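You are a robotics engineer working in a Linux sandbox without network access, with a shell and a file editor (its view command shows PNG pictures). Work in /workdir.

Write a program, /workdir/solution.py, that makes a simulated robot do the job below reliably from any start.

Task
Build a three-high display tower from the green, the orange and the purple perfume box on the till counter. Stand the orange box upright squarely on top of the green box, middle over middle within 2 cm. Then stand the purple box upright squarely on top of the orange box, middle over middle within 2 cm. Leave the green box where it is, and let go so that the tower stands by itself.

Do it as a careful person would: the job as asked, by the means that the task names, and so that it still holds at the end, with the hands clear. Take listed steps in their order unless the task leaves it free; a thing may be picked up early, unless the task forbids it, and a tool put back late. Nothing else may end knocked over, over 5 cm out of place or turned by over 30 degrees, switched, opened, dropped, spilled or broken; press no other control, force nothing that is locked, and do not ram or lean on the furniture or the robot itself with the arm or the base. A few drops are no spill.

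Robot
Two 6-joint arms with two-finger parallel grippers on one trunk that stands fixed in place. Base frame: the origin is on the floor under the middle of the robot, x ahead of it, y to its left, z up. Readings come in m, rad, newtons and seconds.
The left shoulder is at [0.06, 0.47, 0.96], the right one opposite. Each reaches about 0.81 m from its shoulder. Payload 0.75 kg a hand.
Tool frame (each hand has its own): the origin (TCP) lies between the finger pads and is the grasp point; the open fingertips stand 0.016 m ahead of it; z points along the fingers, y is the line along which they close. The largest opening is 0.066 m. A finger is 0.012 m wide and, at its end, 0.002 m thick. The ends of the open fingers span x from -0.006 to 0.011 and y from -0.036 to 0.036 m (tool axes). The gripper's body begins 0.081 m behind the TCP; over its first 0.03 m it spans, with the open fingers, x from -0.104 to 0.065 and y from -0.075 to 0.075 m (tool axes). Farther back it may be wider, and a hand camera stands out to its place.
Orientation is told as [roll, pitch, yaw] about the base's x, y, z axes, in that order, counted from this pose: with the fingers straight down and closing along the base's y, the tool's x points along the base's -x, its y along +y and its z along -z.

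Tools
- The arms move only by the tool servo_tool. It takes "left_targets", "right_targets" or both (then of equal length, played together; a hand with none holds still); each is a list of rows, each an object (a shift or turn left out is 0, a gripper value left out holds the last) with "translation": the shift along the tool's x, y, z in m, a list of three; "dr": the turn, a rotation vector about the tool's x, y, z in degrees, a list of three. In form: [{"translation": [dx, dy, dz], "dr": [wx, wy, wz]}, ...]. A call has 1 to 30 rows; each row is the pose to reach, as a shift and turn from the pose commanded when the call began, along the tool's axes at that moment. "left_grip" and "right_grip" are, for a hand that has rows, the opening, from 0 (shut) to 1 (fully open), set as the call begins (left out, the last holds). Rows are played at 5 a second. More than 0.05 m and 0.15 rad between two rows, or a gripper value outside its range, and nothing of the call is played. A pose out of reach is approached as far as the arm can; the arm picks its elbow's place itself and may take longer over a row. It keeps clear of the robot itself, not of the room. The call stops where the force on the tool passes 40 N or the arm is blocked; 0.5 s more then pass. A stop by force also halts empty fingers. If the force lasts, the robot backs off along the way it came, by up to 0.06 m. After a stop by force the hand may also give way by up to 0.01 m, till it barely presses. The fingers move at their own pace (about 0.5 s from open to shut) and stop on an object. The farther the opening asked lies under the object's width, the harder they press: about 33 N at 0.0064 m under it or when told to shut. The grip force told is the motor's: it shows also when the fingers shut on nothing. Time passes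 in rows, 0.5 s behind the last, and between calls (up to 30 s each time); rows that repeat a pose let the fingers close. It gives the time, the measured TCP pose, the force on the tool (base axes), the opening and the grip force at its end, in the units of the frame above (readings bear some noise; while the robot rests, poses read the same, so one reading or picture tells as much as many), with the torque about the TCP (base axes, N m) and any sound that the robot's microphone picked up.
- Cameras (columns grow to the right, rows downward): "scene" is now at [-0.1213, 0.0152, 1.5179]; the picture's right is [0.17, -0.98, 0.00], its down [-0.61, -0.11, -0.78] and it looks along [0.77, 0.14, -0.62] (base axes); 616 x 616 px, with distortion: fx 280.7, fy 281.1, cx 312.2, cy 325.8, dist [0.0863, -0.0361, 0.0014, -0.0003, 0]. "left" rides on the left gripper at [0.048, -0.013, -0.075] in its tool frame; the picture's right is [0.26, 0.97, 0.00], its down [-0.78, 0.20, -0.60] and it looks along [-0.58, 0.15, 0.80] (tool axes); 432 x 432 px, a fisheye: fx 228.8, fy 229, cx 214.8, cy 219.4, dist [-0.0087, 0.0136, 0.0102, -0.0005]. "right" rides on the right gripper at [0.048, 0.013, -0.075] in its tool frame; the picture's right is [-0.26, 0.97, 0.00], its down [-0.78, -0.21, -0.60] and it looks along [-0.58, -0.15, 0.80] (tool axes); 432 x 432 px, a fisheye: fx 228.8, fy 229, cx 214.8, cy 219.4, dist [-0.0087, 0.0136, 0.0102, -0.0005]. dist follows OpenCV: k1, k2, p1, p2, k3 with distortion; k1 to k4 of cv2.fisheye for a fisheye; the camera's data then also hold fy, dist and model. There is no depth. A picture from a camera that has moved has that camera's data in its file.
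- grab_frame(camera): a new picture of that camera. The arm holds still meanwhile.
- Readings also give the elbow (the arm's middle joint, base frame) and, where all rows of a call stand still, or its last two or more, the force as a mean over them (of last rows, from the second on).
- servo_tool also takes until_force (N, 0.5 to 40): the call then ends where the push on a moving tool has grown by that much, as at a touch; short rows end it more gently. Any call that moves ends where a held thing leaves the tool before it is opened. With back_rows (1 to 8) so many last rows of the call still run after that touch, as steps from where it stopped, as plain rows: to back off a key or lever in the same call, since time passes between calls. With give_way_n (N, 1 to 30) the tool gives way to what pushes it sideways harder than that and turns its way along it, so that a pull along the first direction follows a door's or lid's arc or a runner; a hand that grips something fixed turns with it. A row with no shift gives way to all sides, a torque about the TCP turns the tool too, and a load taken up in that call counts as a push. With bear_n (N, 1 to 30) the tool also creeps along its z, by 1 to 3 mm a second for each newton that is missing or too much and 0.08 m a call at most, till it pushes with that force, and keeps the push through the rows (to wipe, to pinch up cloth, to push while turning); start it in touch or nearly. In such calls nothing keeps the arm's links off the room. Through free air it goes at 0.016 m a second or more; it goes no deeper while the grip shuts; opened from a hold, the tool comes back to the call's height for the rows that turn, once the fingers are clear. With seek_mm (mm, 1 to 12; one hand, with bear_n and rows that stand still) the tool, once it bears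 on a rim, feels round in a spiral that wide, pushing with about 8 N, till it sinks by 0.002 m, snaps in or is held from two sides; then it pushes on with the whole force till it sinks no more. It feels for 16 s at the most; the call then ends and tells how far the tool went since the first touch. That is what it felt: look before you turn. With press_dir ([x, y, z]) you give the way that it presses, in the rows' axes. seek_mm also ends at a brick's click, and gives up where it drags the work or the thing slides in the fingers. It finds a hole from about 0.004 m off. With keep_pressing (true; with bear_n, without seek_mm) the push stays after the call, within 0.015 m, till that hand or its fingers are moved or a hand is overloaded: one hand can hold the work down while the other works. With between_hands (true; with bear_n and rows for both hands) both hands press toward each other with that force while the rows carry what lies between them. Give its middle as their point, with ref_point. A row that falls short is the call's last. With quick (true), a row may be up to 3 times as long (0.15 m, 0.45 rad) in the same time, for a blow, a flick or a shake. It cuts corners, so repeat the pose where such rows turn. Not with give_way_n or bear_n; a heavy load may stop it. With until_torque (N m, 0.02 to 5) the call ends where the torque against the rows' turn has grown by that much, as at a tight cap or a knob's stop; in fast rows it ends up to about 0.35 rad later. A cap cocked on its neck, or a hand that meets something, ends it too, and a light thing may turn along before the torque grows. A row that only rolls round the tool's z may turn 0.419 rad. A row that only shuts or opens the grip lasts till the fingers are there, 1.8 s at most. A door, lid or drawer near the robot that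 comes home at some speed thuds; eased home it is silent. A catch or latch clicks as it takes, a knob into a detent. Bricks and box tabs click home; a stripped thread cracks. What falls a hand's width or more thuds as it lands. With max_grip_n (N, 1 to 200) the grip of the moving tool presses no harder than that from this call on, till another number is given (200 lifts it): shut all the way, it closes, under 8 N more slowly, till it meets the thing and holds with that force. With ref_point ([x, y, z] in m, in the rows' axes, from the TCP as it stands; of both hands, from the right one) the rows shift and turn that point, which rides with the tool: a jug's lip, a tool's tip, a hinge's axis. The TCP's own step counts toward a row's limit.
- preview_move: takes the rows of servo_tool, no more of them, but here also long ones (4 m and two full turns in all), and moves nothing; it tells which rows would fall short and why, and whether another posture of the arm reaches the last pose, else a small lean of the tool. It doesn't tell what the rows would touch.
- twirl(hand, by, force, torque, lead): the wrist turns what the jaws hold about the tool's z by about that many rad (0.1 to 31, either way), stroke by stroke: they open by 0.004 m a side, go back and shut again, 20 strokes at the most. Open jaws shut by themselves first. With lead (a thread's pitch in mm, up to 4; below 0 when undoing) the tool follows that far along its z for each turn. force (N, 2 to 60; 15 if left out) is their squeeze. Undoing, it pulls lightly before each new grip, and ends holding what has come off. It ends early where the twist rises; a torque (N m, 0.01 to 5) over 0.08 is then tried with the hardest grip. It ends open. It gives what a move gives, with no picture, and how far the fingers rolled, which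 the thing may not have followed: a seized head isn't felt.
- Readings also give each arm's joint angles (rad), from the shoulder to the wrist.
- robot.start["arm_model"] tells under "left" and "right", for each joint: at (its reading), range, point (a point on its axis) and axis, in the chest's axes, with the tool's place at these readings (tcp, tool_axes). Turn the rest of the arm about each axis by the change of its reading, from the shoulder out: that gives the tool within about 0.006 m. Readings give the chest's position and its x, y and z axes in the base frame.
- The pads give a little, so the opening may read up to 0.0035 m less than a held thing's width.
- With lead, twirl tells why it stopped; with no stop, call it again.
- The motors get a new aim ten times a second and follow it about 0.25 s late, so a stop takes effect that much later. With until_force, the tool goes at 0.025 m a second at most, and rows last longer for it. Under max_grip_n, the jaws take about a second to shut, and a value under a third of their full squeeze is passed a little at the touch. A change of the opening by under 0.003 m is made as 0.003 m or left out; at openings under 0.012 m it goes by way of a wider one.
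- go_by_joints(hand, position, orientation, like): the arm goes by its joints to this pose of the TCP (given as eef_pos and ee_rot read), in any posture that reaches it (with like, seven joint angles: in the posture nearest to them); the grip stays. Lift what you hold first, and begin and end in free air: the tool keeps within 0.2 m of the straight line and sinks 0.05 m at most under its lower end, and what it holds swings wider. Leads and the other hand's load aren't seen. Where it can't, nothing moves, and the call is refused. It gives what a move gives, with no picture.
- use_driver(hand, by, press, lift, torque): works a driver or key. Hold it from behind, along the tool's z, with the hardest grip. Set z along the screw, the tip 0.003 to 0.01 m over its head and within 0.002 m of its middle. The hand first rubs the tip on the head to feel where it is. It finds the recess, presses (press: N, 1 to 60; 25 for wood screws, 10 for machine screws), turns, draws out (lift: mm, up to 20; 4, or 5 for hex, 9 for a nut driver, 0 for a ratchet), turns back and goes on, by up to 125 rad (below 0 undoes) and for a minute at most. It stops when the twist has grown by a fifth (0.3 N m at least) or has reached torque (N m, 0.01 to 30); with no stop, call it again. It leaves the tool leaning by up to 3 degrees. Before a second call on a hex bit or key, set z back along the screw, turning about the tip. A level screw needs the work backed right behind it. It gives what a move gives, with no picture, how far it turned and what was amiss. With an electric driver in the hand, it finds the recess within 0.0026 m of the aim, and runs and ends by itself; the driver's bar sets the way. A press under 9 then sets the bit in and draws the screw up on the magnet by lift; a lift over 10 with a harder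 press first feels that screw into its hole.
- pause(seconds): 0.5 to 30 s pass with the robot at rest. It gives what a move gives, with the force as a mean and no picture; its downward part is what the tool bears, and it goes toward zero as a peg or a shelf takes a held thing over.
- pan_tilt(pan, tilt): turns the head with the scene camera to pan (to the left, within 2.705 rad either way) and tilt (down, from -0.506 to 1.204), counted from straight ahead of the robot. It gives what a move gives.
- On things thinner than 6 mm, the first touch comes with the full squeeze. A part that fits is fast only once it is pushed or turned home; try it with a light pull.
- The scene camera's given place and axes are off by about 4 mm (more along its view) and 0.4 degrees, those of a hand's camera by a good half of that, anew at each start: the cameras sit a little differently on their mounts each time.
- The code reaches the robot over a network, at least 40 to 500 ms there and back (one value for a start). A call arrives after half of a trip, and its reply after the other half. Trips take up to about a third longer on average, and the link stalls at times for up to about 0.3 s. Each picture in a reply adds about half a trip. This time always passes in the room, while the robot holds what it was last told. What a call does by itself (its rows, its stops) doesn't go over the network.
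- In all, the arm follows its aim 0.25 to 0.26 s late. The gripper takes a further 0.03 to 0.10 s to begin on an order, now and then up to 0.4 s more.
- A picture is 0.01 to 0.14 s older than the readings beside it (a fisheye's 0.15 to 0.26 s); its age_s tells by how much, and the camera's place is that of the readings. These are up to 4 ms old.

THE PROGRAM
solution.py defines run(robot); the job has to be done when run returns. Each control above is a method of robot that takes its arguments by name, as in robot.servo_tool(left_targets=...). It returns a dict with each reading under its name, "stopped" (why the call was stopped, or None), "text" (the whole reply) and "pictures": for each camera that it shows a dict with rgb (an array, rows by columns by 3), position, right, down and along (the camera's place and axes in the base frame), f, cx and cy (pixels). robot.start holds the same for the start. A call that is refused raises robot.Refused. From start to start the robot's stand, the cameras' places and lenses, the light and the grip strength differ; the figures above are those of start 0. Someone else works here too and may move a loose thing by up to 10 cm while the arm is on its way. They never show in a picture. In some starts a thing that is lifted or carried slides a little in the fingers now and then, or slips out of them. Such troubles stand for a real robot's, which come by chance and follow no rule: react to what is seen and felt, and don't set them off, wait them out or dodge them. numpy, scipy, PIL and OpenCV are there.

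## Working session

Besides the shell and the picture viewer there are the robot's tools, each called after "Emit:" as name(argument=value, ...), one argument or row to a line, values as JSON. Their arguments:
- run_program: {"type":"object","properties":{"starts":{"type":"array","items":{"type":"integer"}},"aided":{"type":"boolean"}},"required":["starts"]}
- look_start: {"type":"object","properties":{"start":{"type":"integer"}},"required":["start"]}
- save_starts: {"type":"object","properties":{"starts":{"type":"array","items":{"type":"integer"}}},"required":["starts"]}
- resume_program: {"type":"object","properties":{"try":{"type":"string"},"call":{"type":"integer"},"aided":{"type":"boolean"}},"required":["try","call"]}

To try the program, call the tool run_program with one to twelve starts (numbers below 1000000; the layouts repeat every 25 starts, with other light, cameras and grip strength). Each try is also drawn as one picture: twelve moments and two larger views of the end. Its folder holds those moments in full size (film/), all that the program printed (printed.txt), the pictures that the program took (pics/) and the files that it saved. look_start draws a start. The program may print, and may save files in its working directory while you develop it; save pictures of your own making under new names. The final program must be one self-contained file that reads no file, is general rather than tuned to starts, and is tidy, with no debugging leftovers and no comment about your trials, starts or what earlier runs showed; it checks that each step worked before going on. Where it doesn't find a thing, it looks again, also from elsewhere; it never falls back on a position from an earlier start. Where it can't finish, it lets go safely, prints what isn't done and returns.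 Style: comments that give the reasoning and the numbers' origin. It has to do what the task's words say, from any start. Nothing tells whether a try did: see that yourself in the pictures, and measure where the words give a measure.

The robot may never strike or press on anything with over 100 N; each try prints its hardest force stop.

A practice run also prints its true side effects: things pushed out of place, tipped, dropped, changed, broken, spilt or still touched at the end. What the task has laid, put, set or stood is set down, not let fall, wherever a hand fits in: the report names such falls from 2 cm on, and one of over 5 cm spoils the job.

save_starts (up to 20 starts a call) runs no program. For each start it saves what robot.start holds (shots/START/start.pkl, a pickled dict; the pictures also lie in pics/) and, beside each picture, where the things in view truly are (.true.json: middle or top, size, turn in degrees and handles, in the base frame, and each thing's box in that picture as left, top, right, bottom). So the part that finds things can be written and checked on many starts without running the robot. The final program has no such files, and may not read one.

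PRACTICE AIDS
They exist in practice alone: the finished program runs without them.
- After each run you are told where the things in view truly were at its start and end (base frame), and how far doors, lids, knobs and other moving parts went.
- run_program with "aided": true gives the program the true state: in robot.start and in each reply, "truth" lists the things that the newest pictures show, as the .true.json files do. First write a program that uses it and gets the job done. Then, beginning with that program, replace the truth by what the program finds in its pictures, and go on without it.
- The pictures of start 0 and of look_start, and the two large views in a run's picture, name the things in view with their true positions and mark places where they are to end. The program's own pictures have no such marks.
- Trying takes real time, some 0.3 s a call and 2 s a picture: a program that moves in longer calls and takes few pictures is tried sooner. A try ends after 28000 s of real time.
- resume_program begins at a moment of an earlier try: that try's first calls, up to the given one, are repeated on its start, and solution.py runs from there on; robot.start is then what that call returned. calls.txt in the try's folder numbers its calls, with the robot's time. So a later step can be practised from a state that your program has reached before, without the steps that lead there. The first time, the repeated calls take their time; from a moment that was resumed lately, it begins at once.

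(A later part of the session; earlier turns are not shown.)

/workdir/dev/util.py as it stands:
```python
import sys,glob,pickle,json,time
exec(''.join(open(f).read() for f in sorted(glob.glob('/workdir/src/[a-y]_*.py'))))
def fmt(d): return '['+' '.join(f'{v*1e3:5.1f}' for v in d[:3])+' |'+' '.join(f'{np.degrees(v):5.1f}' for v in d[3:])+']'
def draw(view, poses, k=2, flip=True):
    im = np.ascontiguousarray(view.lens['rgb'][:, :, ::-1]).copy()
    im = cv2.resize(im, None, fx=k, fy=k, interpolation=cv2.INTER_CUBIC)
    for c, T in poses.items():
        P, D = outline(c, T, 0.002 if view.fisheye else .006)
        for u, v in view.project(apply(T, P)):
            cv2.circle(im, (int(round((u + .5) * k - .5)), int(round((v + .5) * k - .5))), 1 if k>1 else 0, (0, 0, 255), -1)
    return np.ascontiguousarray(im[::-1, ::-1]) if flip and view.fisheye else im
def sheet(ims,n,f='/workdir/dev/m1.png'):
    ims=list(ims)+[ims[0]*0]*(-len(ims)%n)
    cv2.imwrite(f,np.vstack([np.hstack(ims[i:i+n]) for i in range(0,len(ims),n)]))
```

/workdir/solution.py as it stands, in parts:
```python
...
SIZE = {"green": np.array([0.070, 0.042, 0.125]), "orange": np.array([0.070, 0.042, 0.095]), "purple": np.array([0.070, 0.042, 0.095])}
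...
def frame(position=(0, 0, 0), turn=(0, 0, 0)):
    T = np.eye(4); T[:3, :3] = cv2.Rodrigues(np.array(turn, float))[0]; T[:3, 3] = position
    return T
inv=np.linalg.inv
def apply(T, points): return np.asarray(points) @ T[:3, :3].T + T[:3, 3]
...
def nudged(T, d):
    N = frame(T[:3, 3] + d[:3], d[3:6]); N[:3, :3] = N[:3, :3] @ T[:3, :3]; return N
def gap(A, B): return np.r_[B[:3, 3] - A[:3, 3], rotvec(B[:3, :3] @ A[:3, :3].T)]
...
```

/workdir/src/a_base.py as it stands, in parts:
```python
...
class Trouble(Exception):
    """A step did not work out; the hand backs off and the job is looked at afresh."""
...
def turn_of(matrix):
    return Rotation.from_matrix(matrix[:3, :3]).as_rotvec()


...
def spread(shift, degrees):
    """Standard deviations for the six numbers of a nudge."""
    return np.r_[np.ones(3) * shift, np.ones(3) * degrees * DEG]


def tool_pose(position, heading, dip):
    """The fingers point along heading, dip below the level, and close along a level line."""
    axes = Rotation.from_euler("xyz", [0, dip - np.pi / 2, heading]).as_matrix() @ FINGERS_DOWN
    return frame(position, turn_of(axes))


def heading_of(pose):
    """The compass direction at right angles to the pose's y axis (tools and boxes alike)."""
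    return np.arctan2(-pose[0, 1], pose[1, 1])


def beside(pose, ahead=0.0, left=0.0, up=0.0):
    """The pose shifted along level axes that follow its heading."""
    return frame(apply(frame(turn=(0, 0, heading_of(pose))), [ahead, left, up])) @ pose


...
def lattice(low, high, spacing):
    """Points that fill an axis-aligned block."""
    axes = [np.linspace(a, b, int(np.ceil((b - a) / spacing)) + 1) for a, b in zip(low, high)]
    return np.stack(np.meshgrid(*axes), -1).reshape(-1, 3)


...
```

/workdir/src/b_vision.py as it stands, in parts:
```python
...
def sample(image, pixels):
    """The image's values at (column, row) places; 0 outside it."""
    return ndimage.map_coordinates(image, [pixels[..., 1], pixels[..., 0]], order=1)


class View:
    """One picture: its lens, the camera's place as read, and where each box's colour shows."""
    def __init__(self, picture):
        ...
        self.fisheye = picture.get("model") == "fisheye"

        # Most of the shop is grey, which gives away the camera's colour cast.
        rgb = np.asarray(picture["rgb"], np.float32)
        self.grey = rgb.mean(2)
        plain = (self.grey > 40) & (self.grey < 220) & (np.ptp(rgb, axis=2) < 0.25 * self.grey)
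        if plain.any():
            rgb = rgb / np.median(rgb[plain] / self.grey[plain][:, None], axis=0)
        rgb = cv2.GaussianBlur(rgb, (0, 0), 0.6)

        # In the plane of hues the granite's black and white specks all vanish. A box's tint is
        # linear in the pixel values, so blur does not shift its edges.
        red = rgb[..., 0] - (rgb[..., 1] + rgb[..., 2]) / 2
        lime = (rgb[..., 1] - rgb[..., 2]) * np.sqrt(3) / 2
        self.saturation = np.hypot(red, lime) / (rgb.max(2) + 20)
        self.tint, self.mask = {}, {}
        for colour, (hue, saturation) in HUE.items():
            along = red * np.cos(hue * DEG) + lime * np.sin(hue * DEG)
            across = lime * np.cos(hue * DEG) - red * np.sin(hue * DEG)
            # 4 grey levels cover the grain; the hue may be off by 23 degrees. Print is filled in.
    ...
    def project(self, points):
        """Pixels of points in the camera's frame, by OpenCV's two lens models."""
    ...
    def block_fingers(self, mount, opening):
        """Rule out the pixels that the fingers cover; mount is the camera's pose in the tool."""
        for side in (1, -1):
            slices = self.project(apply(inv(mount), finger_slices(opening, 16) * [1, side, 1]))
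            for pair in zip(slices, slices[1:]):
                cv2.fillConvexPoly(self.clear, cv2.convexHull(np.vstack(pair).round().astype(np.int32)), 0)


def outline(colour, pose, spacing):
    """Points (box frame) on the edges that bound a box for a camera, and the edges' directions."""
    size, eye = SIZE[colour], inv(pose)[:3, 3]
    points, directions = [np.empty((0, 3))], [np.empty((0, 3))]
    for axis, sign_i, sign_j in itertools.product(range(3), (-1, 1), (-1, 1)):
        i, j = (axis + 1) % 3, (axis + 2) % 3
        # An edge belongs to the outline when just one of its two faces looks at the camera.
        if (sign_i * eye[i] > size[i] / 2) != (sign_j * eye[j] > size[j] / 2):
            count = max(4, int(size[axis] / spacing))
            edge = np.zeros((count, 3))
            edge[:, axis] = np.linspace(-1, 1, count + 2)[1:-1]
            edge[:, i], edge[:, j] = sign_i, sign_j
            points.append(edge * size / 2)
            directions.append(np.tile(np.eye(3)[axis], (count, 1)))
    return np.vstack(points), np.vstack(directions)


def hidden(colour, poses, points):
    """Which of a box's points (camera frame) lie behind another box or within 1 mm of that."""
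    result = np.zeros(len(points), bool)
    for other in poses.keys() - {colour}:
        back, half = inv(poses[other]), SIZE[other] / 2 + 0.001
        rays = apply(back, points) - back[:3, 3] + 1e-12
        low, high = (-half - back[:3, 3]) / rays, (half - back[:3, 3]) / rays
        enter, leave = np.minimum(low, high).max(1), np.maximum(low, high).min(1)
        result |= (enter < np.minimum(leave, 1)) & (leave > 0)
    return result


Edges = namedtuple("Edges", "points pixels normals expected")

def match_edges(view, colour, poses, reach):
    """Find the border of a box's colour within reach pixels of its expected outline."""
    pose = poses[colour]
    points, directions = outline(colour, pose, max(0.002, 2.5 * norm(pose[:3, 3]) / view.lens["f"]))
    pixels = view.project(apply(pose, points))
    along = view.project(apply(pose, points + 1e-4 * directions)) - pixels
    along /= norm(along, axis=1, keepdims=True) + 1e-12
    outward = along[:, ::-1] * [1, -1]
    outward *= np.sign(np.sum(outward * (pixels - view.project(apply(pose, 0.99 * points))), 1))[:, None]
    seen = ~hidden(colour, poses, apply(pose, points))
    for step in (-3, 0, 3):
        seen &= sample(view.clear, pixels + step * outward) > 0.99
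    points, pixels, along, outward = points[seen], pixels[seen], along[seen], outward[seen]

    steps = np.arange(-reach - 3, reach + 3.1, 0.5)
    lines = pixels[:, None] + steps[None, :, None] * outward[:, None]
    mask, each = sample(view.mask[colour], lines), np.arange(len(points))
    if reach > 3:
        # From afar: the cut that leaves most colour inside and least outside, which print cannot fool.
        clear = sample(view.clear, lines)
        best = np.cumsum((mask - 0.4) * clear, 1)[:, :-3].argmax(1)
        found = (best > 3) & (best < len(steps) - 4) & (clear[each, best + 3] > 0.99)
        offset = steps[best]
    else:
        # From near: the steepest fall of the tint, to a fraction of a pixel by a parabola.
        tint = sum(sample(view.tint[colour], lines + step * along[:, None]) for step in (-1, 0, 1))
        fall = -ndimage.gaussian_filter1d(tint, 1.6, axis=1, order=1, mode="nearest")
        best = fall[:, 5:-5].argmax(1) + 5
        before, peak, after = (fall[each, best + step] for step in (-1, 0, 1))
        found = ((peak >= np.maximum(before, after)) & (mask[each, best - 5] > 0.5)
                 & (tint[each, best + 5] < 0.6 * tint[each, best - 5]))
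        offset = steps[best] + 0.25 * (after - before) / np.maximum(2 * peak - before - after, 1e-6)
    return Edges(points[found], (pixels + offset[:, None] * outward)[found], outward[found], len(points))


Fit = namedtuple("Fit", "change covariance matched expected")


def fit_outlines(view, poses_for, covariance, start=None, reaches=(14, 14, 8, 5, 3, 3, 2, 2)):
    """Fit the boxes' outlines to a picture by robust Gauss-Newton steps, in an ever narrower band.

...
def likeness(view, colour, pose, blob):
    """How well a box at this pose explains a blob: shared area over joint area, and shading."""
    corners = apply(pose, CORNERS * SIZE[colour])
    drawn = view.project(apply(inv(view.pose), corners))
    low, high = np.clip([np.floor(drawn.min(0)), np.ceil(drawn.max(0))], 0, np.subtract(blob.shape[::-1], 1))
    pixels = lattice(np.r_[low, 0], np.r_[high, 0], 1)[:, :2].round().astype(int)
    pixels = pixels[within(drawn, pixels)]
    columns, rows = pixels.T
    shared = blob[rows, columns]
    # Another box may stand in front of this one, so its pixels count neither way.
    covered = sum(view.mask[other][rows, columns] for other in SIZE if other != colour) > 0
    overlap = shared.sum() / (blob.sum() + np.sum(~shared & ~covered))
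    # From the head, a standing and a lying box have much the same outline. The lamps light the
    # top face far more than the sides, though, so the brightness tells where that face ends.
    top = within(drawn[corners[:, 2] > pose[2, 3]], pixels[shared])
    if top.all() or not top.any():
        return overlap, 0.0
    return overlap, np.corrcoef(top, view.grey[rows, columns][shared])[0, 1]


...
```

View /workdir/dev/m1.png

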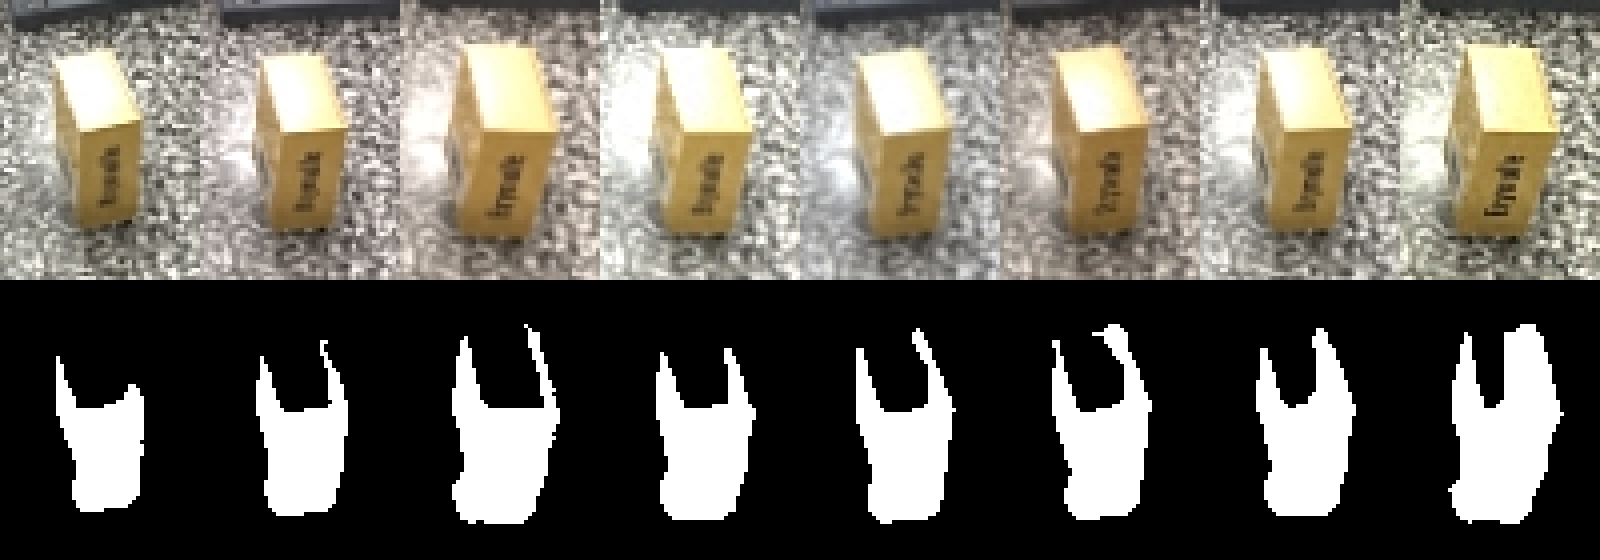

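```bash
cd /workdir; python3 - <<'E'
s=open('src/b_vision.py').read()
s=s.replace('''        rgb = cv2.GaussianBlur(rgb, (0, 0), 0.6)
''','''        rgb = cv2.GaussianBlur(rgb, (0, 0), 0.6)
        # Where a lamp is mirrored, the picture is burnt out and says nothing about colour.
        self.glare = (cv2.blur(self.grey, (3, 3)) > 225).astype(np.float32)
''')
s=s.replace('''    # Another box may stand in front of this one, so its pixels count neither way.
    covered = sum(view.mask[other][rows, columns] for other in SIZE if other != colour) > 0
    overlap = shared.sum() / (blob.sum() + np.sum(~shared & ~covered))
''','''    # Glare, and another box that may stand in front of this one, count neither way.
    own = shared | (view.glare[rows, columns] > 0)
    covered = sum(view.mask[other][rows, columns] for other in SIZE if other != colour) > 0
    overlap = shared.sum() / (blob.sum() + np.sum(~own & ~covered))
''')
s=s.replace("pixels[shared])","pixels[own])").replace("view.grey[rows, columns][shared])","view.grey[rows, columns][own])")
s=s.replace('''    seen = ~hidden(colour, poses, apply(pose, points))
''','''    seen = ~hidden(colour, poses, apply(pose, points)) & (sample(view.glare, pixels - 3 * outward) < 0.5)
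''')
open('src/b_vision.py','w').write(s)
E
cat > src/c_arm.py <<'E'
# -------------------------------------------------------------------------------------- arms

JOINTS = [0, 1, 3, 4, 5, 6]  # The third of the seven readings is no real joint.
SHOULDER, ELBOW, WRIST = 1, 2, 4
# On turning round, a joint stays put until its command has crossed a band of friction. These are
# four fifths of the measured bands (rad), so that making up for them does not overshoot.
FRICTION_BAND = np.array([0.004, 0.034, 0.014, 0.006, 0.007, 0.006])
# The elbow is straight at 0.2 rad; this leaves room for its command, which runs ahead of it.
STRAIGHTEST_ELBOW = 0.32
# Hand travel per row, 5 rows a second (m): in free air, with a box, and close to a box.
BRISK, STEADY, GENTLE = 0.030, 0.018, 0.007


class Arm:
    """One arm: its kinematics, its latest readings, and moves to true poses."""

    def __init__(self, robot, name):
        self.robot, self.name = robot, name
        model = robot.start["arm_model"][name]
        chest = frame(robot.start["chest position"], turn_of(np.array(robot.start["chest axes"]).T))
        self.zero = np.array(model["at"])[JOINTS]
        self.limits = np.array(model["range"])[JOINTS] + [0.08, -0.08]
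        self.limits[ELBOW, 0] = STRAIGHTEST_ELBOW
        self.pivots = apply(chest, model["point"])[JOINTS]
        self.axes = np.array(model["axis"])[JOINTS] @ chest[:3, :3].T
        self.axes /= norm(self.axes, axis=1, keepdims=True)
        self.tool = chest @ frame(model["tcp"], turn_of(np.array(model["tool_axes"]).T))
        self.wrist = apply(inv(self.tool), self.pivots[WRIST])
        # In front of its shoulder the hand is 0.2 m over the till and out of the head camera's way.
        self.park_position = np.array([0.30, self.pivots[SHOULDER, 1], 1.22])

        self.error = np.zeros(6)  # Nudges the read pose into the true one; the hand camera tells it.
        self.travel = 0.0  # How far the hand has gone since then.
        self.note(robot.start)
        self.forget_command(self.angles)

    def note(self, reply):
        self.angles = np.array(reply[f"{self.name}_joint angles"])[JOINTS]
        self.opening = reply[f"{self.name}_gripper_width"]
        axes = Rotation.from_euler("xyz", reply[f"{self.name}_ee_rot"]).as_matrix() @ FINGERS_DOWN
        self.told_pose = frame(reply[f"{self.name}_eef_pos"], turn_of(axes))

    def forget_command(self, angles):
        """Start afresh from these commanded angles, not knowing which way each joint last went."""
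        self.command, self.way = angles, np.zeros(6)

    @property
    def pose(self):
        """Where the tool truly is, as far as is known."""
        return nudged(self.forward(self.angles)[0], self.error)

    def forward(self, angles):
        """The tool's pose at these joint angles, and its Jacobian."""
        link, axes, pivots = np.eye(4), [], []
        for pivot, axis, angle in zip(self.pivots, self.axes, angles - self.zero):
            axes.append(link[:3, :3] @ axis)
            pivots.append(apply(link, pivot))
            step = frame(turn=axis * angle)
            step[:3, 3] = pivot - step[:3, :3] @ pivot
            link = link @ step
        pose = link @ self.tool
        return pose, np.hstack([np.cross(axes, pose[:3, 3] - pivots), axes]).T

    def inverse(self, pose, seed, reluctance=1e-3):
        """Joint angles for a read pose. reluctance is the miss (m) that a radian of motion is worth."""
        weights = np.r_[1, 1, 1, 0.2, 0.2, 0.2]  # The hand is 0.2 m long.
        angles = seed.copy()
        for _ in range(25):
            reached, jacobian = self.forward(angles)
            jacobian = jacobian * weights[:, None]
            miss = weights * gap(reached, pose)
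            # A joint that is pushed against its limit stays there, and the others do what they can.
            pull = jacobian.T @ miss
            held = ((angles <= self.limits[:, 0]) & (pull < 0)) | ((angles >= self.limits[:, 1]) & (pull > 0))
            stiffness = reluctance**2 + 0.1 * norm(miss) + 1e3 * held
            step = np.linalg.solve(jacobian.T @ jacobian + np.diag(stiffness), pull + reluctance**2 * (seed - angles))
            angles = np.clip(angles + step, *self.limits.T)
            if norm(step) < 1e-4:
                break
        return angles

    def stretch(self, pose):
        """The distance from shoulder to wrist with the tool at this true pose; 0.606 m at most."""
        return norm(apply(nudged(pose, -self.error), self.wrist) - self.pivots[SHOULDER])

    def raised(self, pose, height):
        """The true pose lifted by the shoulder alone. That needs no more reach, and on the way
        down from it friction holds all other joints still."""
        angles = self.inverse(nudged(pose, -self.error), self.angles)
        angles[SHOULDER] -= height / norm(pose[:2, 3] - self.pivots[SHOULDER, :2])
        return nudged(self.forward(angles)[0], self.error)

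    def route(self, angles, goal, pace, reluctance=1e-3):
        """Joint angles, row by row, along a straight line with a soft start and end; None if
        the arm cannot follow it."""
        start = self.forward(angles)[0]
        change = gap(start, nudged(goal, -self.error))
        count = 1 + int(np.ceil(max(norm(change[:3]), 0.3 * norm(change[3:])) / pace))
        path = [angles]
        for share in (1 - np.cos(np.linspace(0, np.pi, count + 1)[1:])) / 2:
            pose = nudged(start, share * change)
            path.append(self.inverse(pose, path[-1], reluctance))
            miss = gap(self.forward(path[-1])[0], pose)
            # A leap in the angles means that the wrist would flip over.
            if norm(miss[:3]) > 0.012 or norm(miss[3:]) > 3 * DEG or np.abs(path[-1] - path[-2]).max() > 0.6:
                return None
        return path[1:]

    def move(self, goal, pace, reluctance=1e-3):
        """Go straight to a true pose, with each joint's command set ahead by its friction."""
        path = self.route(self.angles, goal, pace, reluctance)
        if path is None:
            raise Trouble(f"the {self.name} arm does not reach {np.round(goal[:3, 3], 2)}")
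        sag = self.command - self.angles - self.way * FRICTION_BAND / 2
        commands, last = [], self.angles
        for angles in path:
            # Readings come in steps of 0.0017 rad; less than two of them is no reason to turn round.
            going = (np.abs(angles - last) > 0.003) | ((angles - last) * self.way > 0)
            self.way = np.where(going, np.sign(angles - last), self.way)
            last = np.where(going, angles, last)
            commands.append(last + sag + self.way * FRICTION_BAND / 2)
        self.play(commands)

    def play(self, commands, **options):
        """Send joint commands as rows of servo_tool, within its limits of 0.05 m and 0.15 rad."""
        rows = [self.command]
        for command in commands:
            change = gap(self.forward(rows[-1])[0], self.forward(command)[0])
            count = 1 + int(max(norm(change[:3]) / 0.045, norm(change[3:]) / 0.135))
            rows.extend(np.linspace(rows[-1], command, count + 1)[1:])
        for first in range(1, len(rows), 30):
            batch, before = rows[first:first + 30], self.told_pose
            steps = [inv(self.forward(self.command)[0]) @ self.forward(row)[0] for row in batch]
            targets = [{"translation": s[:3, 3].tolist(), "dr": (turn_of(s) / DEG).tolist()} for s in steps]
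            reply = self.robot.servo_tool(**{f"{self.name}_targets": targets}, **options)
            self.note(reply)
            self.command = batch[-1]
            self.travel += norm(gap(before, self.told_pose) * np.r_[1, 1, 1, 0.2, 0.2, 0.2])
            if reply["stopped"]:
                self.forget_command(self.angles)
                raise Trouble(f"the {self.name} arm was stopped: {reply['stopped']}")

    def set_fingers(self, opening, force):
        """Open (1) or shut (0) the fingers; under a force limit that takes them about a second."""
        self.play([self.command] * 8, **{f"{self.name}_grip": opening, "max_grip_n": force})

    def park(self):
        """Go to the parking pose by an absolute move, after which the command is known exactly."""
        self.note(self.robot.go_by_joints(hand=self.name, position=self.park_position.tolist(), orientation=[0, 0, 0]))
        self.forget_command(self.inverse(tool_pose(self.park_position, 0, np.pi / 2), self.angles))


E
cat > src/d_task.py <<'E'
# ------------------------------------------------------------------------------ close-up work

GRIP_FORCE = 20
HOVER = 0.016


class Tracker:
    """A Kalman filter over one arm's reading error and the boxes' poses, fed by its hand camera."""

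    def __init__(self, arm, boxes):
        self.arm, self.boxes = arm, dict(boxes)
        self.held = None  # The colour in the fingers; that box's pose is kept in the tool's frame.
        self.part = {colour: slice(6 * i + 6, 6 * i + 12) for i, colour in enumerate(boxes)}
        # The readings are off by up to 6 degrees; the head camera places a box to 5 mm and 4 degrees.
        resting = np.r_[0.005, 0.005, 0.0005, 0.2 * DEG, 0.2 * DEG, 4 * DEG]
        self.covariance = np.diag(np.r_[spread(0.015, 4), np.tile(resting, len(boxes))] ** 2)
        self.first_look = True

    def where(self, colour):
        return self.arm.pose @ self.boxes[colour] if colour == self.held else self.boxes[colour]

    def hold(self, colour):
        """Let a box ride with the tool from now on, or with None leave the held one where it is."""
        changed = colour or self.held
        pose = self.where(changed)
        self.boxes[changed], self.held = inv(self.arm.pose) @ pose if colour else pose, colour
        part = self.part[changed]
        self.covariance[part, :] = self.covariance[:, part] = 0
        self.covariance[part, part] = np.diag(spread(0.004, 3) ** 2)

    def look(self, *needed):
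        arm = self.arm
        view = View(arm.robot.grab_frame(camera=arm.name)["pictures"][arm.name])
        mount, hand = inv(arm.told_pose) @ view.pose, arm.pose
        view.block_fingers(mount, arm.opening)

        def poses_for(change):
            camera = inv(nudged(hand, change[:6]) @ mount)
            return {colour: (inv(mount) if colour == self.held else camera) @ nudged(pose, change[self.part[colour]])
                    for colour, pose in self.boxes.items()}

        drift = [spread(0.001 + 0.03 * arm.travel, 0.25 + 6 * arm.travel)]
        drift += [spread(0.003, 3) if colour == self.held else np.r_[3e-4, 3e-4, 1e-5, 1e-4, 1e-4, 0.2 * DEG]
                  for colour in self.boxes]
        covariance = self.covariance + np.diag(np.concatenate(drift) ** 2)
        start = np.zeros(len(covariance))
        if self.first_look:
            inner = lattice([-0.45] * 3, [0.45] * 3, 0.3)

            def hits(change):
                return sum(sample(view.mask[colour] - 0.3 * view.clear, view.project(apply(pose, inner * SIZE[colour]))).sum()
                           for colour, pose in poses_for(change).items())

            turns = [hand[:3, :3] @ turn for turn in lattice((-12 * DEG, -12 * DEG, 0), (12 * DEG, 12 * DEG, 0), 3 * DEG)]
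            start = max((np.r_[0, 0, 0, turn, start[6:]] for turn in turns), key=hits)
        fit = fit_outlines(view, poses_for, covariance, start)
        self.debug = (view, poses_for(fit.change), fit)
        for colour in needed:
            if fit.matched[colour] < max(15, 0.6 * fit.expected[colour]):
                raise Trouble(f"the hand camera does not show the {colour} box where it should be")
        arm.error = gap(arm.forward(arm.angles)[0], nudged(hand, fit.change[:6]))
        self.boxes = {colour: nudged(pose, fit.change[self.part[colour]]) for colour, pose in self.boxes.items()}
        self.covariance, self.first_look, arm.travel = fit.covariance, False, 0.0


def settle(arm, goal, tries=3, shift=0.0015, degrees=0.8):
    for _ in range(tries):
        miss = gap(arm.pose, goal)
        if norm(miss[:3]) < shift and norm(miss[3:]) < degrees * DEG:
            return
        arm.move(goal, GENTLE, reluctance=0.04)


def grasp_pose(colour, box, dip, depth, skew):
    height = max(0.050, 0.014 + BODY_BELOW * np.cos(dip) - BODY_BACK * np.sin(dip))
    spot = beside(box, ahead=depth - SIZE[colour][0] / 2, up=height - SIZE[colour][2] / 2)[:3, 3]
    return tool_pose(spot, heading_of(box) + skew, dip)


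def transfer(arm, boxes, colour, dip, depth, skew):
    tracker = Tracker(arm, boxes)
    lower = STANDS_ON[colour]
    box = boxes[colour]
    arm.move(tool_pose(beside(box, ahead=-0.13, up=0.115)[:3, 3], heading_of(box) + 4 * skew, 35 * DEG), BRISK)
    tracker.look(colour)

    def grasp():
        return grasp_pose(colour, tracker.where(colour), dip, depth, skew)

    for back, up in ((depth + FINGERTIP + 0.022, 0.012), (0, 0)):
        arm.move(beside(grasp(), ahead=-back, up=up), STEADY if back else GENTLE)
        tracker.look(colour)
        settle(arm, beside(grasp(), ahead=-back, up=up))
    arm.set_fingers(0, GRIP_FORCE)
    tracker.hold(colour)
    tracker.look(colour)
    arm.move(beside(arm.pose, up=0.04), GENTLE)
    tracker.look(colour)

    def goal():
        under = tracker.where(lower)
        seat = frame(under[:3, 3] + [0, 0, (SIZE[lower][2] + SIZE[colour][2]) / 2], (0, 0, heading_of(under)))
        return seat @ inv(tracker.boxes[colour])

    side = np.sign(box[1, 3] - boxes[lower][1, 3]) * (0.06 if not skew else 0.05)
    arm.move(beside(goal(), ahead=-0.11, left=side * 1.6, up=-0.06), STEADY)
    tracker.look(colour, lower)
    arm.move(beside(goal(), ahead=-0.09, left=side, up=HOVER), STEADY)
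    tracker.look(colour, lower)
    settle(arm, beside(goal(), ahead=-0.09, left=side, up=HOVER + 0.005), shift=0.004)
    arm.move(arm.raised(goal(), HOVER), GENTLE * 1.5)
    tracker.look(colour)
    arm.move(arm.raised(goal(), 0.007), GENTLE, 0.04)
    tracker.look(colour)
    settle(arm, arm.raised(goal(), 0.005))
    tracker.look(colour)
    arm.move(arm.raised(goal(), -0.002), GENTLE / 3, 0.04)
    tracker.look(colour)
    arm.set_fingers(1, GRIP_FORCE)
    tracker.hold(None)
    tracker.look(colour)
    arm.move(beside(arm.pose, ahead=-0.07), GENTLE)
    tracker.look(colour)
    arm.move(beside(arm.pose, ahead=-0.08), STEADY)
    tracker.look(colour)
    arm.move(tool_pose(arm.park_position, 0, np.pi / 2), BRISK)
    arm.park()


def run(robot):
    arms = {name: Arm(robot, name) for name in ("left", "right")}
    for arm in arms.values():
        arm.park()
    robot.pan_tilt(pan=0, tilt=0.7)
    for colour in STANDS_ON:
        boxes = find_boxes(View(robot.grab_frame(camera="scene")["pictures"]["scene"]), SIZE)
        y = boxes["green"][1, 3]
        if colour == "orange":
            plan = ("left", 20, 0.02, -5) if y > 0.035 else ("right", 20, 0.02, 0) if y > -0.015 else ("right", 30, 0.03, 0)
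        else:
            plan = ("left", 25, 0.025, 0) if y > 0.035 else ("left", 13, 0.016, 0) if y > -0.015 else ("right", 20, 0.02, 2)
        transfer(arms[plan[0]], boxes, colour, plan[1] * DEG, plan[2], plan[3] * DEG)
    find_boxes(View(robot.grab_frame(camera="scene")["pictures"]["scene"]), SIZE)
E
cat > src/z_debug.py <<'E'


# ---- development tail
import pickle as _pk, traceback as _tb
def _fmt(d): return '['+' '.join(f'{v*1e3:.1f}' for v in d[:3])+' | '+' '.join(f'{np.degrees(v):.1f}' for v in d[3:])+']'
_OUT=[]; _LOG=[]; _S={'n':0}
def _p(*a): _OUT.append(' '.join(map(str,a)))
_print=print
def print(*a): _p('>>',*a); _print(*a)
def _truth(r): return ' '.join(f"({t['centre'][0]*1e3:.0f},{t['centre'][1]*1e3:.0f},{t['centre'][2]*1e3:.0f} y{t.get('yaw')} t{t.get('tilt')})" for t in r.get('truth',[]) if 'perf' in t['name'])
class _Proxy:
    def __init__(s,r): s._r=r; s.start=r.start; s.Refused=r.Refused
    def __getattr__(s,n):
        def f(**k):
            r=getattr(s._r,n)(**k); _LOG.append((n,k,r))
            if n=='servo_tool':
                h='left' if 'left_targets' in k else 'right'
                _S['last']=f"t{r['t']} F{norm(r[h+'_contact_force']):.0f} w{r[h+'_gripper_width']} g{r[h+'_grip_force']} {r['stopped'] or ''} "+' '.join(f'{a}:{r[a]}' for a in r if 'sound' in a or 'hear' in a)
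                if r['stopped'] or h+'_grip' in k: _p('  call',h,k.get(h+'_grip'),_S['last'])
            if n=='grab_frame':
                t=_truth(r)
                if t and t!=_S.get('t'): _p('    truth',t)
                _S['t']=t
            return r
        return f
def _draw(view,poses,tag):
    k=2; im=cv2.resize(np.ascontiguousarray(view.lens['rgb'][:,:,::-1]),None,fx=k,fy=k)
    for c,T in poses.items():
        for u,v in view.project(apply(T,outline(c,T,.003 if view.fisheye else .008)[0])): cv2.circle(im,(int(round((u+.5)*k-.5)),int(round((v+.5)*k-.5))),1,(0,0,255),-1)
    im=np.ascontiguousarray(im[::-1,::-1]) if view.fisheye else im[184:1048,184:1048].copy()
    _S['n']+=1; cv2.putText(im,str(_S['n']),(10,850),0,1.5,(0,255,255),3); cv2.imwrite(f"v{_S['n']:03d}.jpg",im)
_look=Tracker.look
def _l(s,*a,**k):
    s.debug=None
    try: return _look(s,*a,**k)
    finally:
        view,pf,fit=_S['fit']; _draw(view,pf,'')
        x=''
        c=s.held or (a[0] if a else None)
        if c in STANDS_ON and s.where(c)[2,3]>1.04: x='rel'+_fmt(gap(beside(s.where(STANDS_ON[c]),up=(SIZE[c][2]+SIZE[STANDS_ON[c]][2])/2),s.where(c)))
        if s.held: x+=' slip'+_fmt(fit.change[s.part[s.held]])
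        _p('look',_S['n'],'err',_fmt(s.arm.error),' '.join(f'{c[0]}{fit.matched[c]}/{fit.expected[c]}' for c in fit.matched),x)
Tracker.look=_l
_fo=fit_outlines
def fit_outlines(view,poses_for,*a,**k):
    fit=_fo(view,poses_for,*a,**k); _S['fit']=(view,poses_for(fit.change),fit); return fit
_mv=Arm.move
def _m(s,goal,*a,**k):
    try: return _mv(s,goal,*a,**k)
    finally: _p('  move',s.name[0],np.round(goal[:3,3],3),'r%.3f'%s.stretch(goal),'miss',_fmt(gap(goal,s.pose)),_S.get('last'))
Arm.move=_m
_fb=find_boxes
def find_boxes(view,*a,**k):
    B=_fb(view,*a,**k); _draw(view,{c:inv(view.pose)@T for c,T in B.items()},'')
    _p('survey',_S['n'],*[c[0]+_fmt(gap(np.eye(4),T)) for c,T in B.items()]); return B
_run=run
def run(robot):
    try: _run(_Proxy(robot))
    except Exception: print(_tb.format_exc()[-500:])
    finally:
        open('trace.txt','w').write('\n'.join(_OUT)+'\n'); _pk.dump((robot.start,_LOG),open('log.pkl','wb'))
E
cat > build.sh <<'E'
#!/bin/bash
cd /workdir
if [ "$1" = final ]; then cat src/[a-y]_*.py > solution.py; else cat src/*_*.py > solution.py; fi
python3 -m py_compile solution.py
E
chmod +x build.sh; ./build.sh; python3 dev/t3.py | head -12
```

```text
15 [  7.5   8.9   0.5 |  0.0   0.0   3.1] [  9.5   7.0   0.5 |  0.0   0.0  -2.9] [  4.9  11.8   0.5 |  0.0   0.0  13.3] 0.4
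[  3.4   0.9   0.5 |  0.0   0.0   0.4] [ 11.5   7.7   0.5 |  0.0   0.0   2.8] 0.6877083778381348
[[0.84 0.76 0.83 0.4  0.48 0.24 0.8  0.86 0.79 0.7  0.55 0.31 0.88 0.58 0.87 0.39 0.54 0.38]
 [0.87 0.79 0.84 0.41 0.49 0.3  0.84 0.88 0.81 0.72 0.56 0.42 0.9  0.8  0.89 0.57 0.58 0.45]
 [0.91 0.83 0.87 0.47 0.51 0.38 0.9  0.91 0.85 0.74 0.6  0.5  0.92 0.82 0.91 0.6  0.61 0.5 ]
 [0.95 0.94 0.94 0.52 0.54 0.47 0.95 0.94 0.9  0.78 0.74 0.78 0.95 0.85 0.93 0.65 0.68 0.64]]
[[0.1  0.13 0.14 0.16 0.16]
 [0.08 0.09 0.1  0.1  0.1 ]
 [0.09 0.09 0.09 0.1  0.1 ]]
27 [0.8  0.94] [255 255 255]
23 [0.81 0.91] [255 255 225]
30 [0.82 0.94] [255 255 249]
```

Emit:
run_program(
  starts=[0],
  aided=true,
)

```text
start 0: the program ran to its end; ended at 26 s after 18 calls; force stops 0; side effects: perfume is still touched; picture: runs/005_start0/film.png
truly, at the start (base frame, m): perfume box middle [0.5, -0.13, 0.947], turned 0.0 degrees; perfume box middle [0.54, 0.01, 0.962], turned 0.0 degrees; perfume box middle [0.5, 0.15, 0.947], turned 0.0 degrees; till total key middle [0.53, 0.56, 1.004], slid to -0.0 (shut 0.0, open 0.004); banknote middle [0.45, -0.51, 0.9], its own corners [[0.416, -0.44, 0.9], [0.416, -0.58, 0.9], [0.484, -0.58, 0.9], [0.484, -0.44, 0.9]], 100% lying open; bank card middle [0.45, -0.32, 0.904], turned -85.0 degrees; till void key middle [0.58, 0.56, 1.004], slid to -0.0 (shut 0.0, open 0.004); change mat middle [0.45, -0.32, 0.902], turned -90.0 degrees; banknote middle [0.45, -0.68, 0.9], its own corners [[0.416, -0.61, 0.9], [0.416, -0.75, 0.9], [0.484, -0.75, 0.9], [0.484, -0.61, 0.9]], 100% lying open; till no sale key middle [0.63, 0.56, 1.004], slid to -0.0 (shut 0.0, open 0.004); cash drawer middle [0.606, 0.53, 0.932], slid to 0.0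 (shut 0.0, open 0.22); coin middle [0.43, -0.21, 0.901], turned -90.0 degrees
truly, at the end (base frame, m): perfume box middle [0.428, -0.081, 1.016], turned 0.0 degrees; perfume box middle [0.54, 0.01, 0.962], turned 0.0 degrees; perfume box middle [0.5, 0.15, 0.947], turned 0.0 degrees; coin middle [0.43, -0.21, 0.901], turned -90.0 degrees; bank card middle [0.45, -0.32, 0.904], turned -85.0 degrees; change mat middle [0.45, -0.32, 0.902], turned -90.0 degrees; till total key middle [0.53, 0.56, 1.004], slid to -0.0 (shut 0.0, open 0.004); till void key middle [0.58, 0.56, 1.004], slid to -0.0 (shut 0.0, open 0.004); tag deactivator middle [0.77, -0.21, 0.911], turned -90.0 degrees; till no sale key middle [0.63, 0.56, 1.004], slid to -0.0 (shut 0.0, open 0.004); card terminal middle [0.758, 0.1, 0.917], turned -90.0 degrees; cash drawer middle [0.606, 0.53, 0.932], slid to 0.0 (shut 0.0, open 0.22); banknote middle [0.45, -0.51, 0.9], its own corners [[0.416, -0.44, 0.9], [0.416, -0.58, 0.9], [0.484, -0.58, 0.9], [0.484, -0.44, 0.9]], 100% lying open
truly, parts that move: till total key slides from 0 (shut) to 4 (open) mm: -0 at the start, -0 to -0 on the way, -0 at the end; till void key slides from 0 (shut) to 4 (open) mm: -0 at the start, -0 to -0 on the way, -0 at the end; till no sale key slides from 0 (shut) to 4 (open) mm: -0 at the start, -0 to -0 on the way, -0 at the end; cash drawer slides from 0 (shut) to 220 (open) mm: 0 at the start, 0 to 0 on the way, 0 at the end; card terminal enter key slides from 0 (shut) to 4 (open) mm: -0 at the start, -0 to -0 on the way, -0 at the end; card terminal nine key slides from 0 (shut) to 4 (open) mm: -0 at the start, -0 to -0 on the way, -0 at the end; card terminal six key slides from 0 (shut) to 4 (open) mm: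 -0 at the start, -0 to -0 on the way, -0 at the end; card terminal three key slides from 0 (shut) to 4 (open) mm: -0 at the start, -0 to -0 on the way, -0 at the end
 ~~~~~~~~^^^^^^^^^^^^^^^^^^^^^^^^^^^^^^^^^^^^^^^^^^^^^^^^^^^^^^^^^^^^^^^^^^^^^
  File "solution.py", line 662, in transfer
    tracker.look(colour, lower)
    ~~~~~~~~~~~~^^^^^^^^^^^^^^^
  File "solution.py", line 733, in _l
    try: return _look(s,*a,**k)
                ~~~~~^^^^^^^^^^
  File "solution.py", line 615, in look
    raise Trouble(f"the hand camera does not show the {colour} box where it should be")
<run_path>.Trouble: the hand camera does not show the green box where it should be
```

```bash
cd /workdir; cat > dev/sh.py <<'E'
import sys,cv2,numpy as np,glob
d=glob.glob(f'/workdir/runs/{sys.argv[1]}*')[0]; k=float(sys.argv[2])
ims=[cv2.resize(cv2.imread(f'{d}/v{int(i):03d}.jpg'),None,fx=k,fy=k,interpolation=cv2.INTER_AREA) for i in sys.argv[3:]]
n=min(len(ims),int(1800/ims[0].shape[1])); ims+=[ims[0]*0]*(-len(ims)%n)
cv2.imwrite('/workdir/dev/m1.png',np.vstack([np.hstack(ims[i:i+n]) for i in range(0,len(ims),n)]))
E
cat runs/005*/trace.txt | head -24; python3 dev/sh.py 005 .5 2 4 6 7
```

```text
    truth (500,-130,947 y0.0 t0) (540,10,962 y0.0 t0) (500,150,947 y0.0 t0)
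survey 1 g[535.2 12.5 962.5 | 0.0 0.0 0.6] o[495.0 -127.4 947.5 | 0.0 0.0 -2.2] p[495.1 151.3 947.5 | 0.0 0.0 2.0]
  move r [ 0.365 -0.122  1.062] r0.438 miss [1.5 1.6 -7.2 | -1.1 0.7 -0.3] t8.6 F13 w0.0661 g0.0  
look 2 err [-8.7 9.5 7.1 | -1.5 -1.5 2.4] g73/104 o142/142 p52/52 
  move r [ 0.422 -0.128  0.962] r0.396 miss [0.2 2.7 0.6 | -0.0 0.1 0.6] t11.4 F6 w0.0661 g0.1  
look 3 err [-11.1 11.6 4.0 | -2.1 -1.0 2.2] g89/93 o136/136 p0/0 
  move r [ 0.422 -0.128  0.962] r0.395 miss [-0.9 0.4 -1.5 | 0.0 -0.2 -0.1] t13.0 F16 w0.0661 g0.0  
  move r [ 0.422 -0.128  0.962] r0.395 miss [0.6 -0.2 1.0 | -0.4 -0.1 0.2] t14.1 F13 w0.0661 g0.1  
  move r [ 0.48  -0.129  0.95 ] r0.422 miss [-1.6 -0.5 -0.2 | 0.3 0.2 -0.2] t16.9 F14 w0.0661 g0.0  
look 4 err [-10.3 11.0 3.6 | -2.2 -0.7 2.3] g56/62 o115/126 p0/0 
  call right 0 t20.7 F13 w0.0416 g17.5  
    truth (500,-131,947 y0.0 t0) (540,10,962 y0.0 t0) (500,150,947 y0.0 t0)
look 5 err [-10.2 11.0 4.3 | -2.1 -0.7 2.2] g58/69 o74/78 p0/0  slip[0.6 -0.6 -0.2 | -0.7 0.1 -0.2]
  move r [ 0.479 -0.129  0.99 ] r0.429 miss [1.1 -3.0 -8.3 | -0.1 0.8 -0.3] t23.2 F11 w0.0416 g18.4  
    truth (501,-134,980 y0.0 t1) (540,10,962 y0.0 t0) (500,150,947 y0.0 t0)
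look 6 err [-10.0 11.2 4.9 | -2.1 -0.9 2.2] g60/73 o74/79 p0/0  slip[0.1 0.2 -0.3 | -0.1 -0.0 0.0]
  move r [ 0.41  -0.081  1.015] r0.441 miss [-1.7 2.8 3.2 | 0.1 0.1 0.1] t25.8 F12 w0.0416 g18.5  
    truth (428,-81,1016 y0.0 t0) (540,10,962 y0.0 t0) (500,150,947 y0.0 t0)
look 7 err [-10.0 11.2 4.9 | -2.1 -0.9 2.2] g82/144 o76/78 p38/38  slip[-0.1 0.2 -0.0 | 0.0 0.0 -0.1]
>>  ~~~~~~~~^^^^^^^^^^^^^^^^^^^^^^^^^^^^^^^^^^^^^^^^^^^^^^^^^^^^^^^^^^^^^^^^^^^^^
  File "solution.py", line 662, in transfer
    tracker.look(colour, lower)
    ~~~~~~~~~~~~^^^^^^^^^^^^^^^
  File "solution.py", line 733, in _l
```

View /workdir/dev/m1.png

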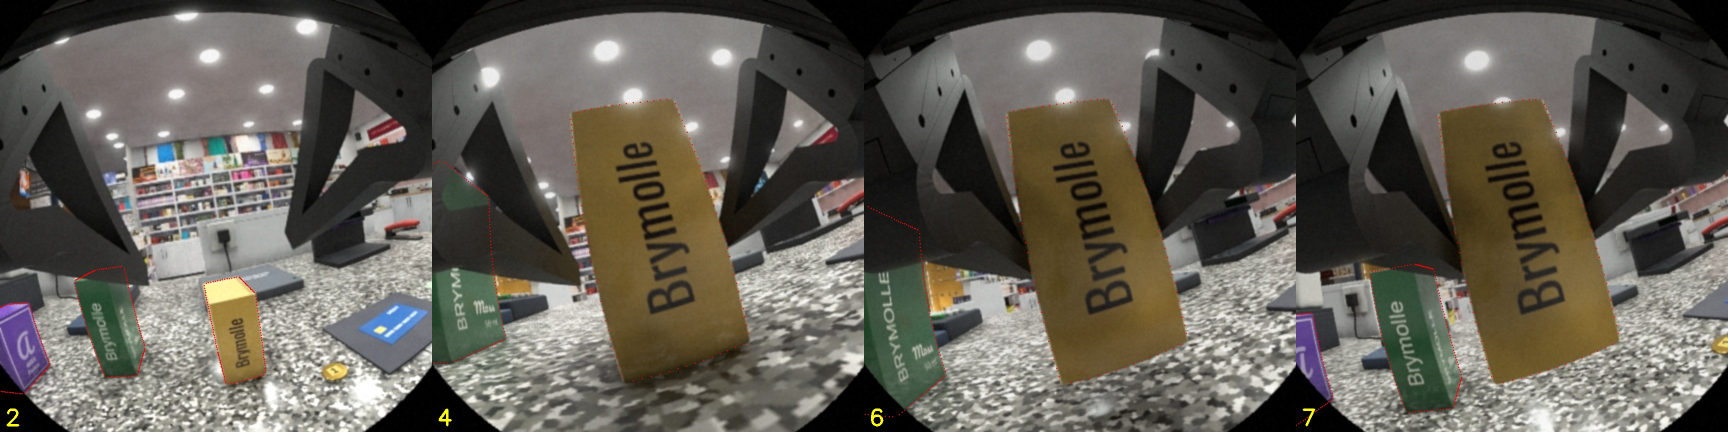

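```bash
cd /workdir; python3 - <<'E'
s=open('src/b_vision.py').read()
a=s.index('def outline('); b=s.index('def hidden(')
s=s[:a]+'''def outline(colour, pose, spacing):
    """Points (box frame) on a box's outline and on the creases round its lit top, as a camera
    sees them. With each come its edge's direction, the way into the face whose colour ends there,
    the cosine at which that face is seen, and whether it lies on a crease."""
    half, eye, unit = SIZE[colour] / 2, inv(pose)[:3, 3], np.eye(3)
    rows = [np.empty((0, 11))]
    for (face, other), sign, other_sign in itertools.product(itertools.permutations(range(3), 2), (-1, 1), (-1, 1)):
        crease = other_sign * eye[other] > half[other]
        if sign * eye[face] <= half[face] or (crease and (other, other_sign) != (2, 1)):
            continue
        axis = 3 - face - other
        count = max(4, int(2 * half[axis] / spacing))
        shares = np.linspace(-1, 1, count + 2)[1:-1, None]
        points = (shares * unit[axis] + sign * unit[face] + other_sign * unit[other]) * half
        cosine = (sign * eye[face] - half[face]) / norm(points - eye, axis=1)
        rows.append(np.c_[points, np.tile(np.r_[unit[axis], -other_sign * unit[other]], (count, 1)),
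                          cosine, np.full(count, crease)])
    rows = np.vstack(rows)
    return rows[:, :3], rows[:, 3:6], rows[:, 6:9], rows[:, 9], rows[:, 10] > 0


'''+s[b:]
a=s.index('def match_edges('); b=s.index('Fit = namedtuple')
s=s[:a]+'''def match_edges(view, colour, poses, reach):
    """Find a box's edges within reach pixels of where they are expected."""
    pose = poses[colour]
    spacing = max(0.002, 2.5 * norm(pose[:3, 3]) / view.lens["f"])
    points, directions, inward, cosine, crease = outline(colour, pose, spacing)
    pixels = view.project(apply(pose, points))
    along = view.project(apply(pose, points + 1e-4 * directions)) - pixels
    along /= norm(along, axis=1, keepdims=True) + 1e-12
    outward = along[:, ::-1] * [1, -1]
    outward *= np.sign(np.sum(outward * (pixels - view.project(apply(pose, points + 1e-4 * inward))), 1))[:, None]
    seen = ~hidden(colour, poses, apply(pose, points)) & (sample(view.glare, pixels - 3 * outward) < 0.5)
    for step in (-3, 0, 3):
        seen &= sample(view.clear, pixels + step * outward) > 0.99

    steps = np.arange(-reach - 3, reach + 3.1, 0.5)
    lines = pixels[:, None] + steps[None, :, None] * outward[:, None]
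    mask, each = sample(view.mask[colour], lines), np.arange(len(points))
    if reach > 3:
        # From afar: the cut that leaves most colour inside and least outside, which print cannot fool.
        clear = sample(view.clear, lines)
        best = np.cumsum((mask - 0.4) * clear, 1)[:, :-3].argmax(1)
        found = (best > 3) & (best < len(steps) - 4) & (clear[each, best + 3] > 0.99) & ~crease
        offset = steps[best]
    else:
        # From near: where the tint falls, or at a crease the brightness rises, most steeply;
        # a parabola gives the fraction of a pixel.
        tint, grey = (sum(sample(image, lines + step * along[:, None]) for step in (-1, 0, 1))
                      for image in (view.tint[colour], view.grey))
        fall = ndimage.gaussian_filter1d(np.where(crease[:, None], grey, -tint), 1.6, order=1, mode="nearest")
        best = fall[:, 5:-5].argmax(1) + 5
        before, peak, after = (fall[each, best + step] for step in (-1, 0, 1))
        distinct = np.where(crease, grey[each, best + 5] > 1.25 * grey[each, best - 5],
                            tint[each, best + 5] < 0.6 * tint[each, best - 5])
        found = (peak >= np.maximum(before, after)) & (mask[each, best - 5] > 0.5) & distinct
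        offset = steps[best] + 0.25 * (after - before) / np.maximum(2 * peak - before - after, 1e-6)
    found &= seen
    # At a grazing view (under about 17 degrees) the film on a box mirrors the room, so a face's
    # edge is not missed there.
    expected = int(np.sum(seen & (found | ((cosine > 0.3) & ~crease))))
    return Edges(points[found], (pixels + offset[:, None] * outward)[found], outward[found], expected)


'''+s[b:]
open('src/b_vision.py','w').write(s)
E
./build.sh; python3 dev/t3.py | head -2
cat > dev/tr.sh <<'E'
#!/bin/bash
# compact trace
cat /workdir/runs/$1*/trace.txt | sed -e 's/ w0.0661 g-\?0.[0-9]//; s/ y-\?0.0 t0//g; s/  */ /g'
E
chmod +x dev/tr.sh
```

```text
15 [  6.1   8.8   0.5 |  0.0   0.0   3.1] [  8.5   7.1   0.5 |  0.0   0.0  -3.0] [  5.1  11.8   0.5 |  0.0   0.0  13.1] 0.5
[  2.4   1.0   0.5 |  0.0   0.0   0.5] [ 10.7   7.7   0.5 |  0.0   0.0   2.7] 0.7916996479034424
```

Emit:
run_program(
  starts=[0],
  aided=true,
)

```text
start 0: the program ran to its end; ended at 75 s after 52 calls; force stops 0; side effects: perfume is still touched; picture: runs/006_start0/film.png
truly, at the start (base frame, m): perfume box middle [0.5, -0.13, 0.947], turned 0.0 degrees; perfume box middle [0.54, 0.01, 0.962], turned 0.0 degrees; perfume box middle [0.5, 0.15, 0.947], turned 0.0 degrees; till total key middle [0.53, 0.56, 1.004], slid to -0.0 (shut 0.0, open 0.004); banknote middle [0.45, -0.51, 0.9], its own corners [[0.416, -0.44, 0.9], [0.416, -0.58, 0.9], [0.484, -0.58, 0.9], [0.484, -0.44, 0.9]], 100% lying open; bank card middle [0.45, -0.32, 0.904], turned -85.0 degrees; till void key middle [0.58, 0.56, 1.004], slid to -0.0 (shut 0.0, open 0.004); change mat middle [0.45, -0.32, 0.902], turned -90.0 degrees; banknote middle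 [0.45, -0.68, 0.9], its own corners [[0.416, -0.61, 0.9], [0.416, -0.75, 0.9], [0.484, -0.75, 0.9], [0.484, -0.61, 0.9]], 100% lying open; till no sale key middle [0.63, 0.56, 1.004], slid to -0.0 (shut 0.0, open 0.004); cash drawer middle [0.606, 0.53, 0.932], slid to 0.0 (shut 0.0, open 0.22); coin middle [0.43, -0.21, 0.901], turned -90.0 degrees
truly, at the end (base frame, m): perfume box middle [0.541, 0.01, 1.072], turned -1.0 degrees; perfume box middle [0.54, 0.01, 0.962], turned 0.0 degrees; perfume box middle [0.498, 0.155, 0.948], turned 0.0 degrees; card terminal zero key middle [0.732, 0.1, 0.938], slid to -0.0 (shut 0.0, open 0.004); card terminal enter key middle [0.732, 0.072, 0.938], slid to -0.0 (shut 0.0, open 0.004); card terminal middle [0.758, 0.1, 0.917], turned -90.0 degrees; banknote middle [0.45, -0.51, 0.9], its own corners [[0.416, -0.44, 0.9], [0.416, -0.58, 0.9], [0.484, -0.58, 0.9], [0.484, -0.44, 0.9]], 100% lying open; bank card middle [0.45, -0.32, 0.904], turned -85.0 degrees; change mat middle [0.45, -0.32, 0.902], turned -90.0 degrees; coin middle [0.43, -0.21, 0.901], turned -90.0 degrees; cash drawer middle [0.606, 0.53, 0.932], slid to 0.0 (shut 0.0, open 0.22); banknote middle [0.45, -0.68, 0.9], its own corners [[0.416, -0.61, 0.9], [0.416, -0.75, 0.9], [0.484, -0.75, 0.9], [0.484, -0.61, 0.9]], 100% lying open; till total key middle [0.53, 0.56, 1.004], slid to -0.0 (shut 0.0, open 0.004); till void key middle [0.58, 0.56, 1.004], slid to -0.0 (shut 0.0, open 0.004); till no sale key middle [0.63, 0.56, 1.004], slid to -0.0 (shut 0.0, open 0.004); till middle [0.67, 0.53, 1.015], turned -90.0 degrees
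truly, parts that move: till total key slides from 0 (shut) to 4 (open) mm: -0 at the start, -0 to -0 on the way, -0 at the end; till void key slides from 0 (shut) to 4 (open) mm: -0 at the start, -0 to -0 on the way, -0 at the end; till no sale key slides from 0 (shut) to 4 (open) mm: -0 at the start, -0 to -0 on the way, -0 at the end; cash drawer slides from 0 (shut) to 220 (open) mm: 0 at the start, 0 to 0 on the way, 0 at the end; card terminal enter key slides from 0 (shut) to 4 (open) mm: -0 at the start, -0 to -0 on the way, -0 at the end; card terminal nine key slides from 0 (shut) to 4 (open) mm: -0 at the start, -0 to -0 on the way, -0 at the end; card terminal six key slides from 0 (shut) to 4 (open) mm: -0 at the start, -0 to -0 on the way, -0 at the end; card terminal three key slides from 0 (shut) to 4 (open) mm: -0 at the start, -0 to -0 on the way, -0 at the end
3] * DEG)
    ~~~~~~~~^^^^^^^^^^^^^^^^^^^^^^^^^^^^^^^^^^^^^^^^^^^^^^^^^^^^^^^^^^^^^^^^^^^^^
  File "solution.py", line 664, in transfer
    tracker.look(colour)
    ~~~~~~~~~~~~^^^^^^^^
  File "solution.py", line 744, in _l
    try: return _look(s,*a,**k)
                ~~~~~^^^^^^^^^^
  File "solution.py", line 626, in look
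    raise Trouble(f"the hand camera does not show the {colour} box where it should be")
<run_path>.Trouble: the hand camera does not show the purple box where it should be
```

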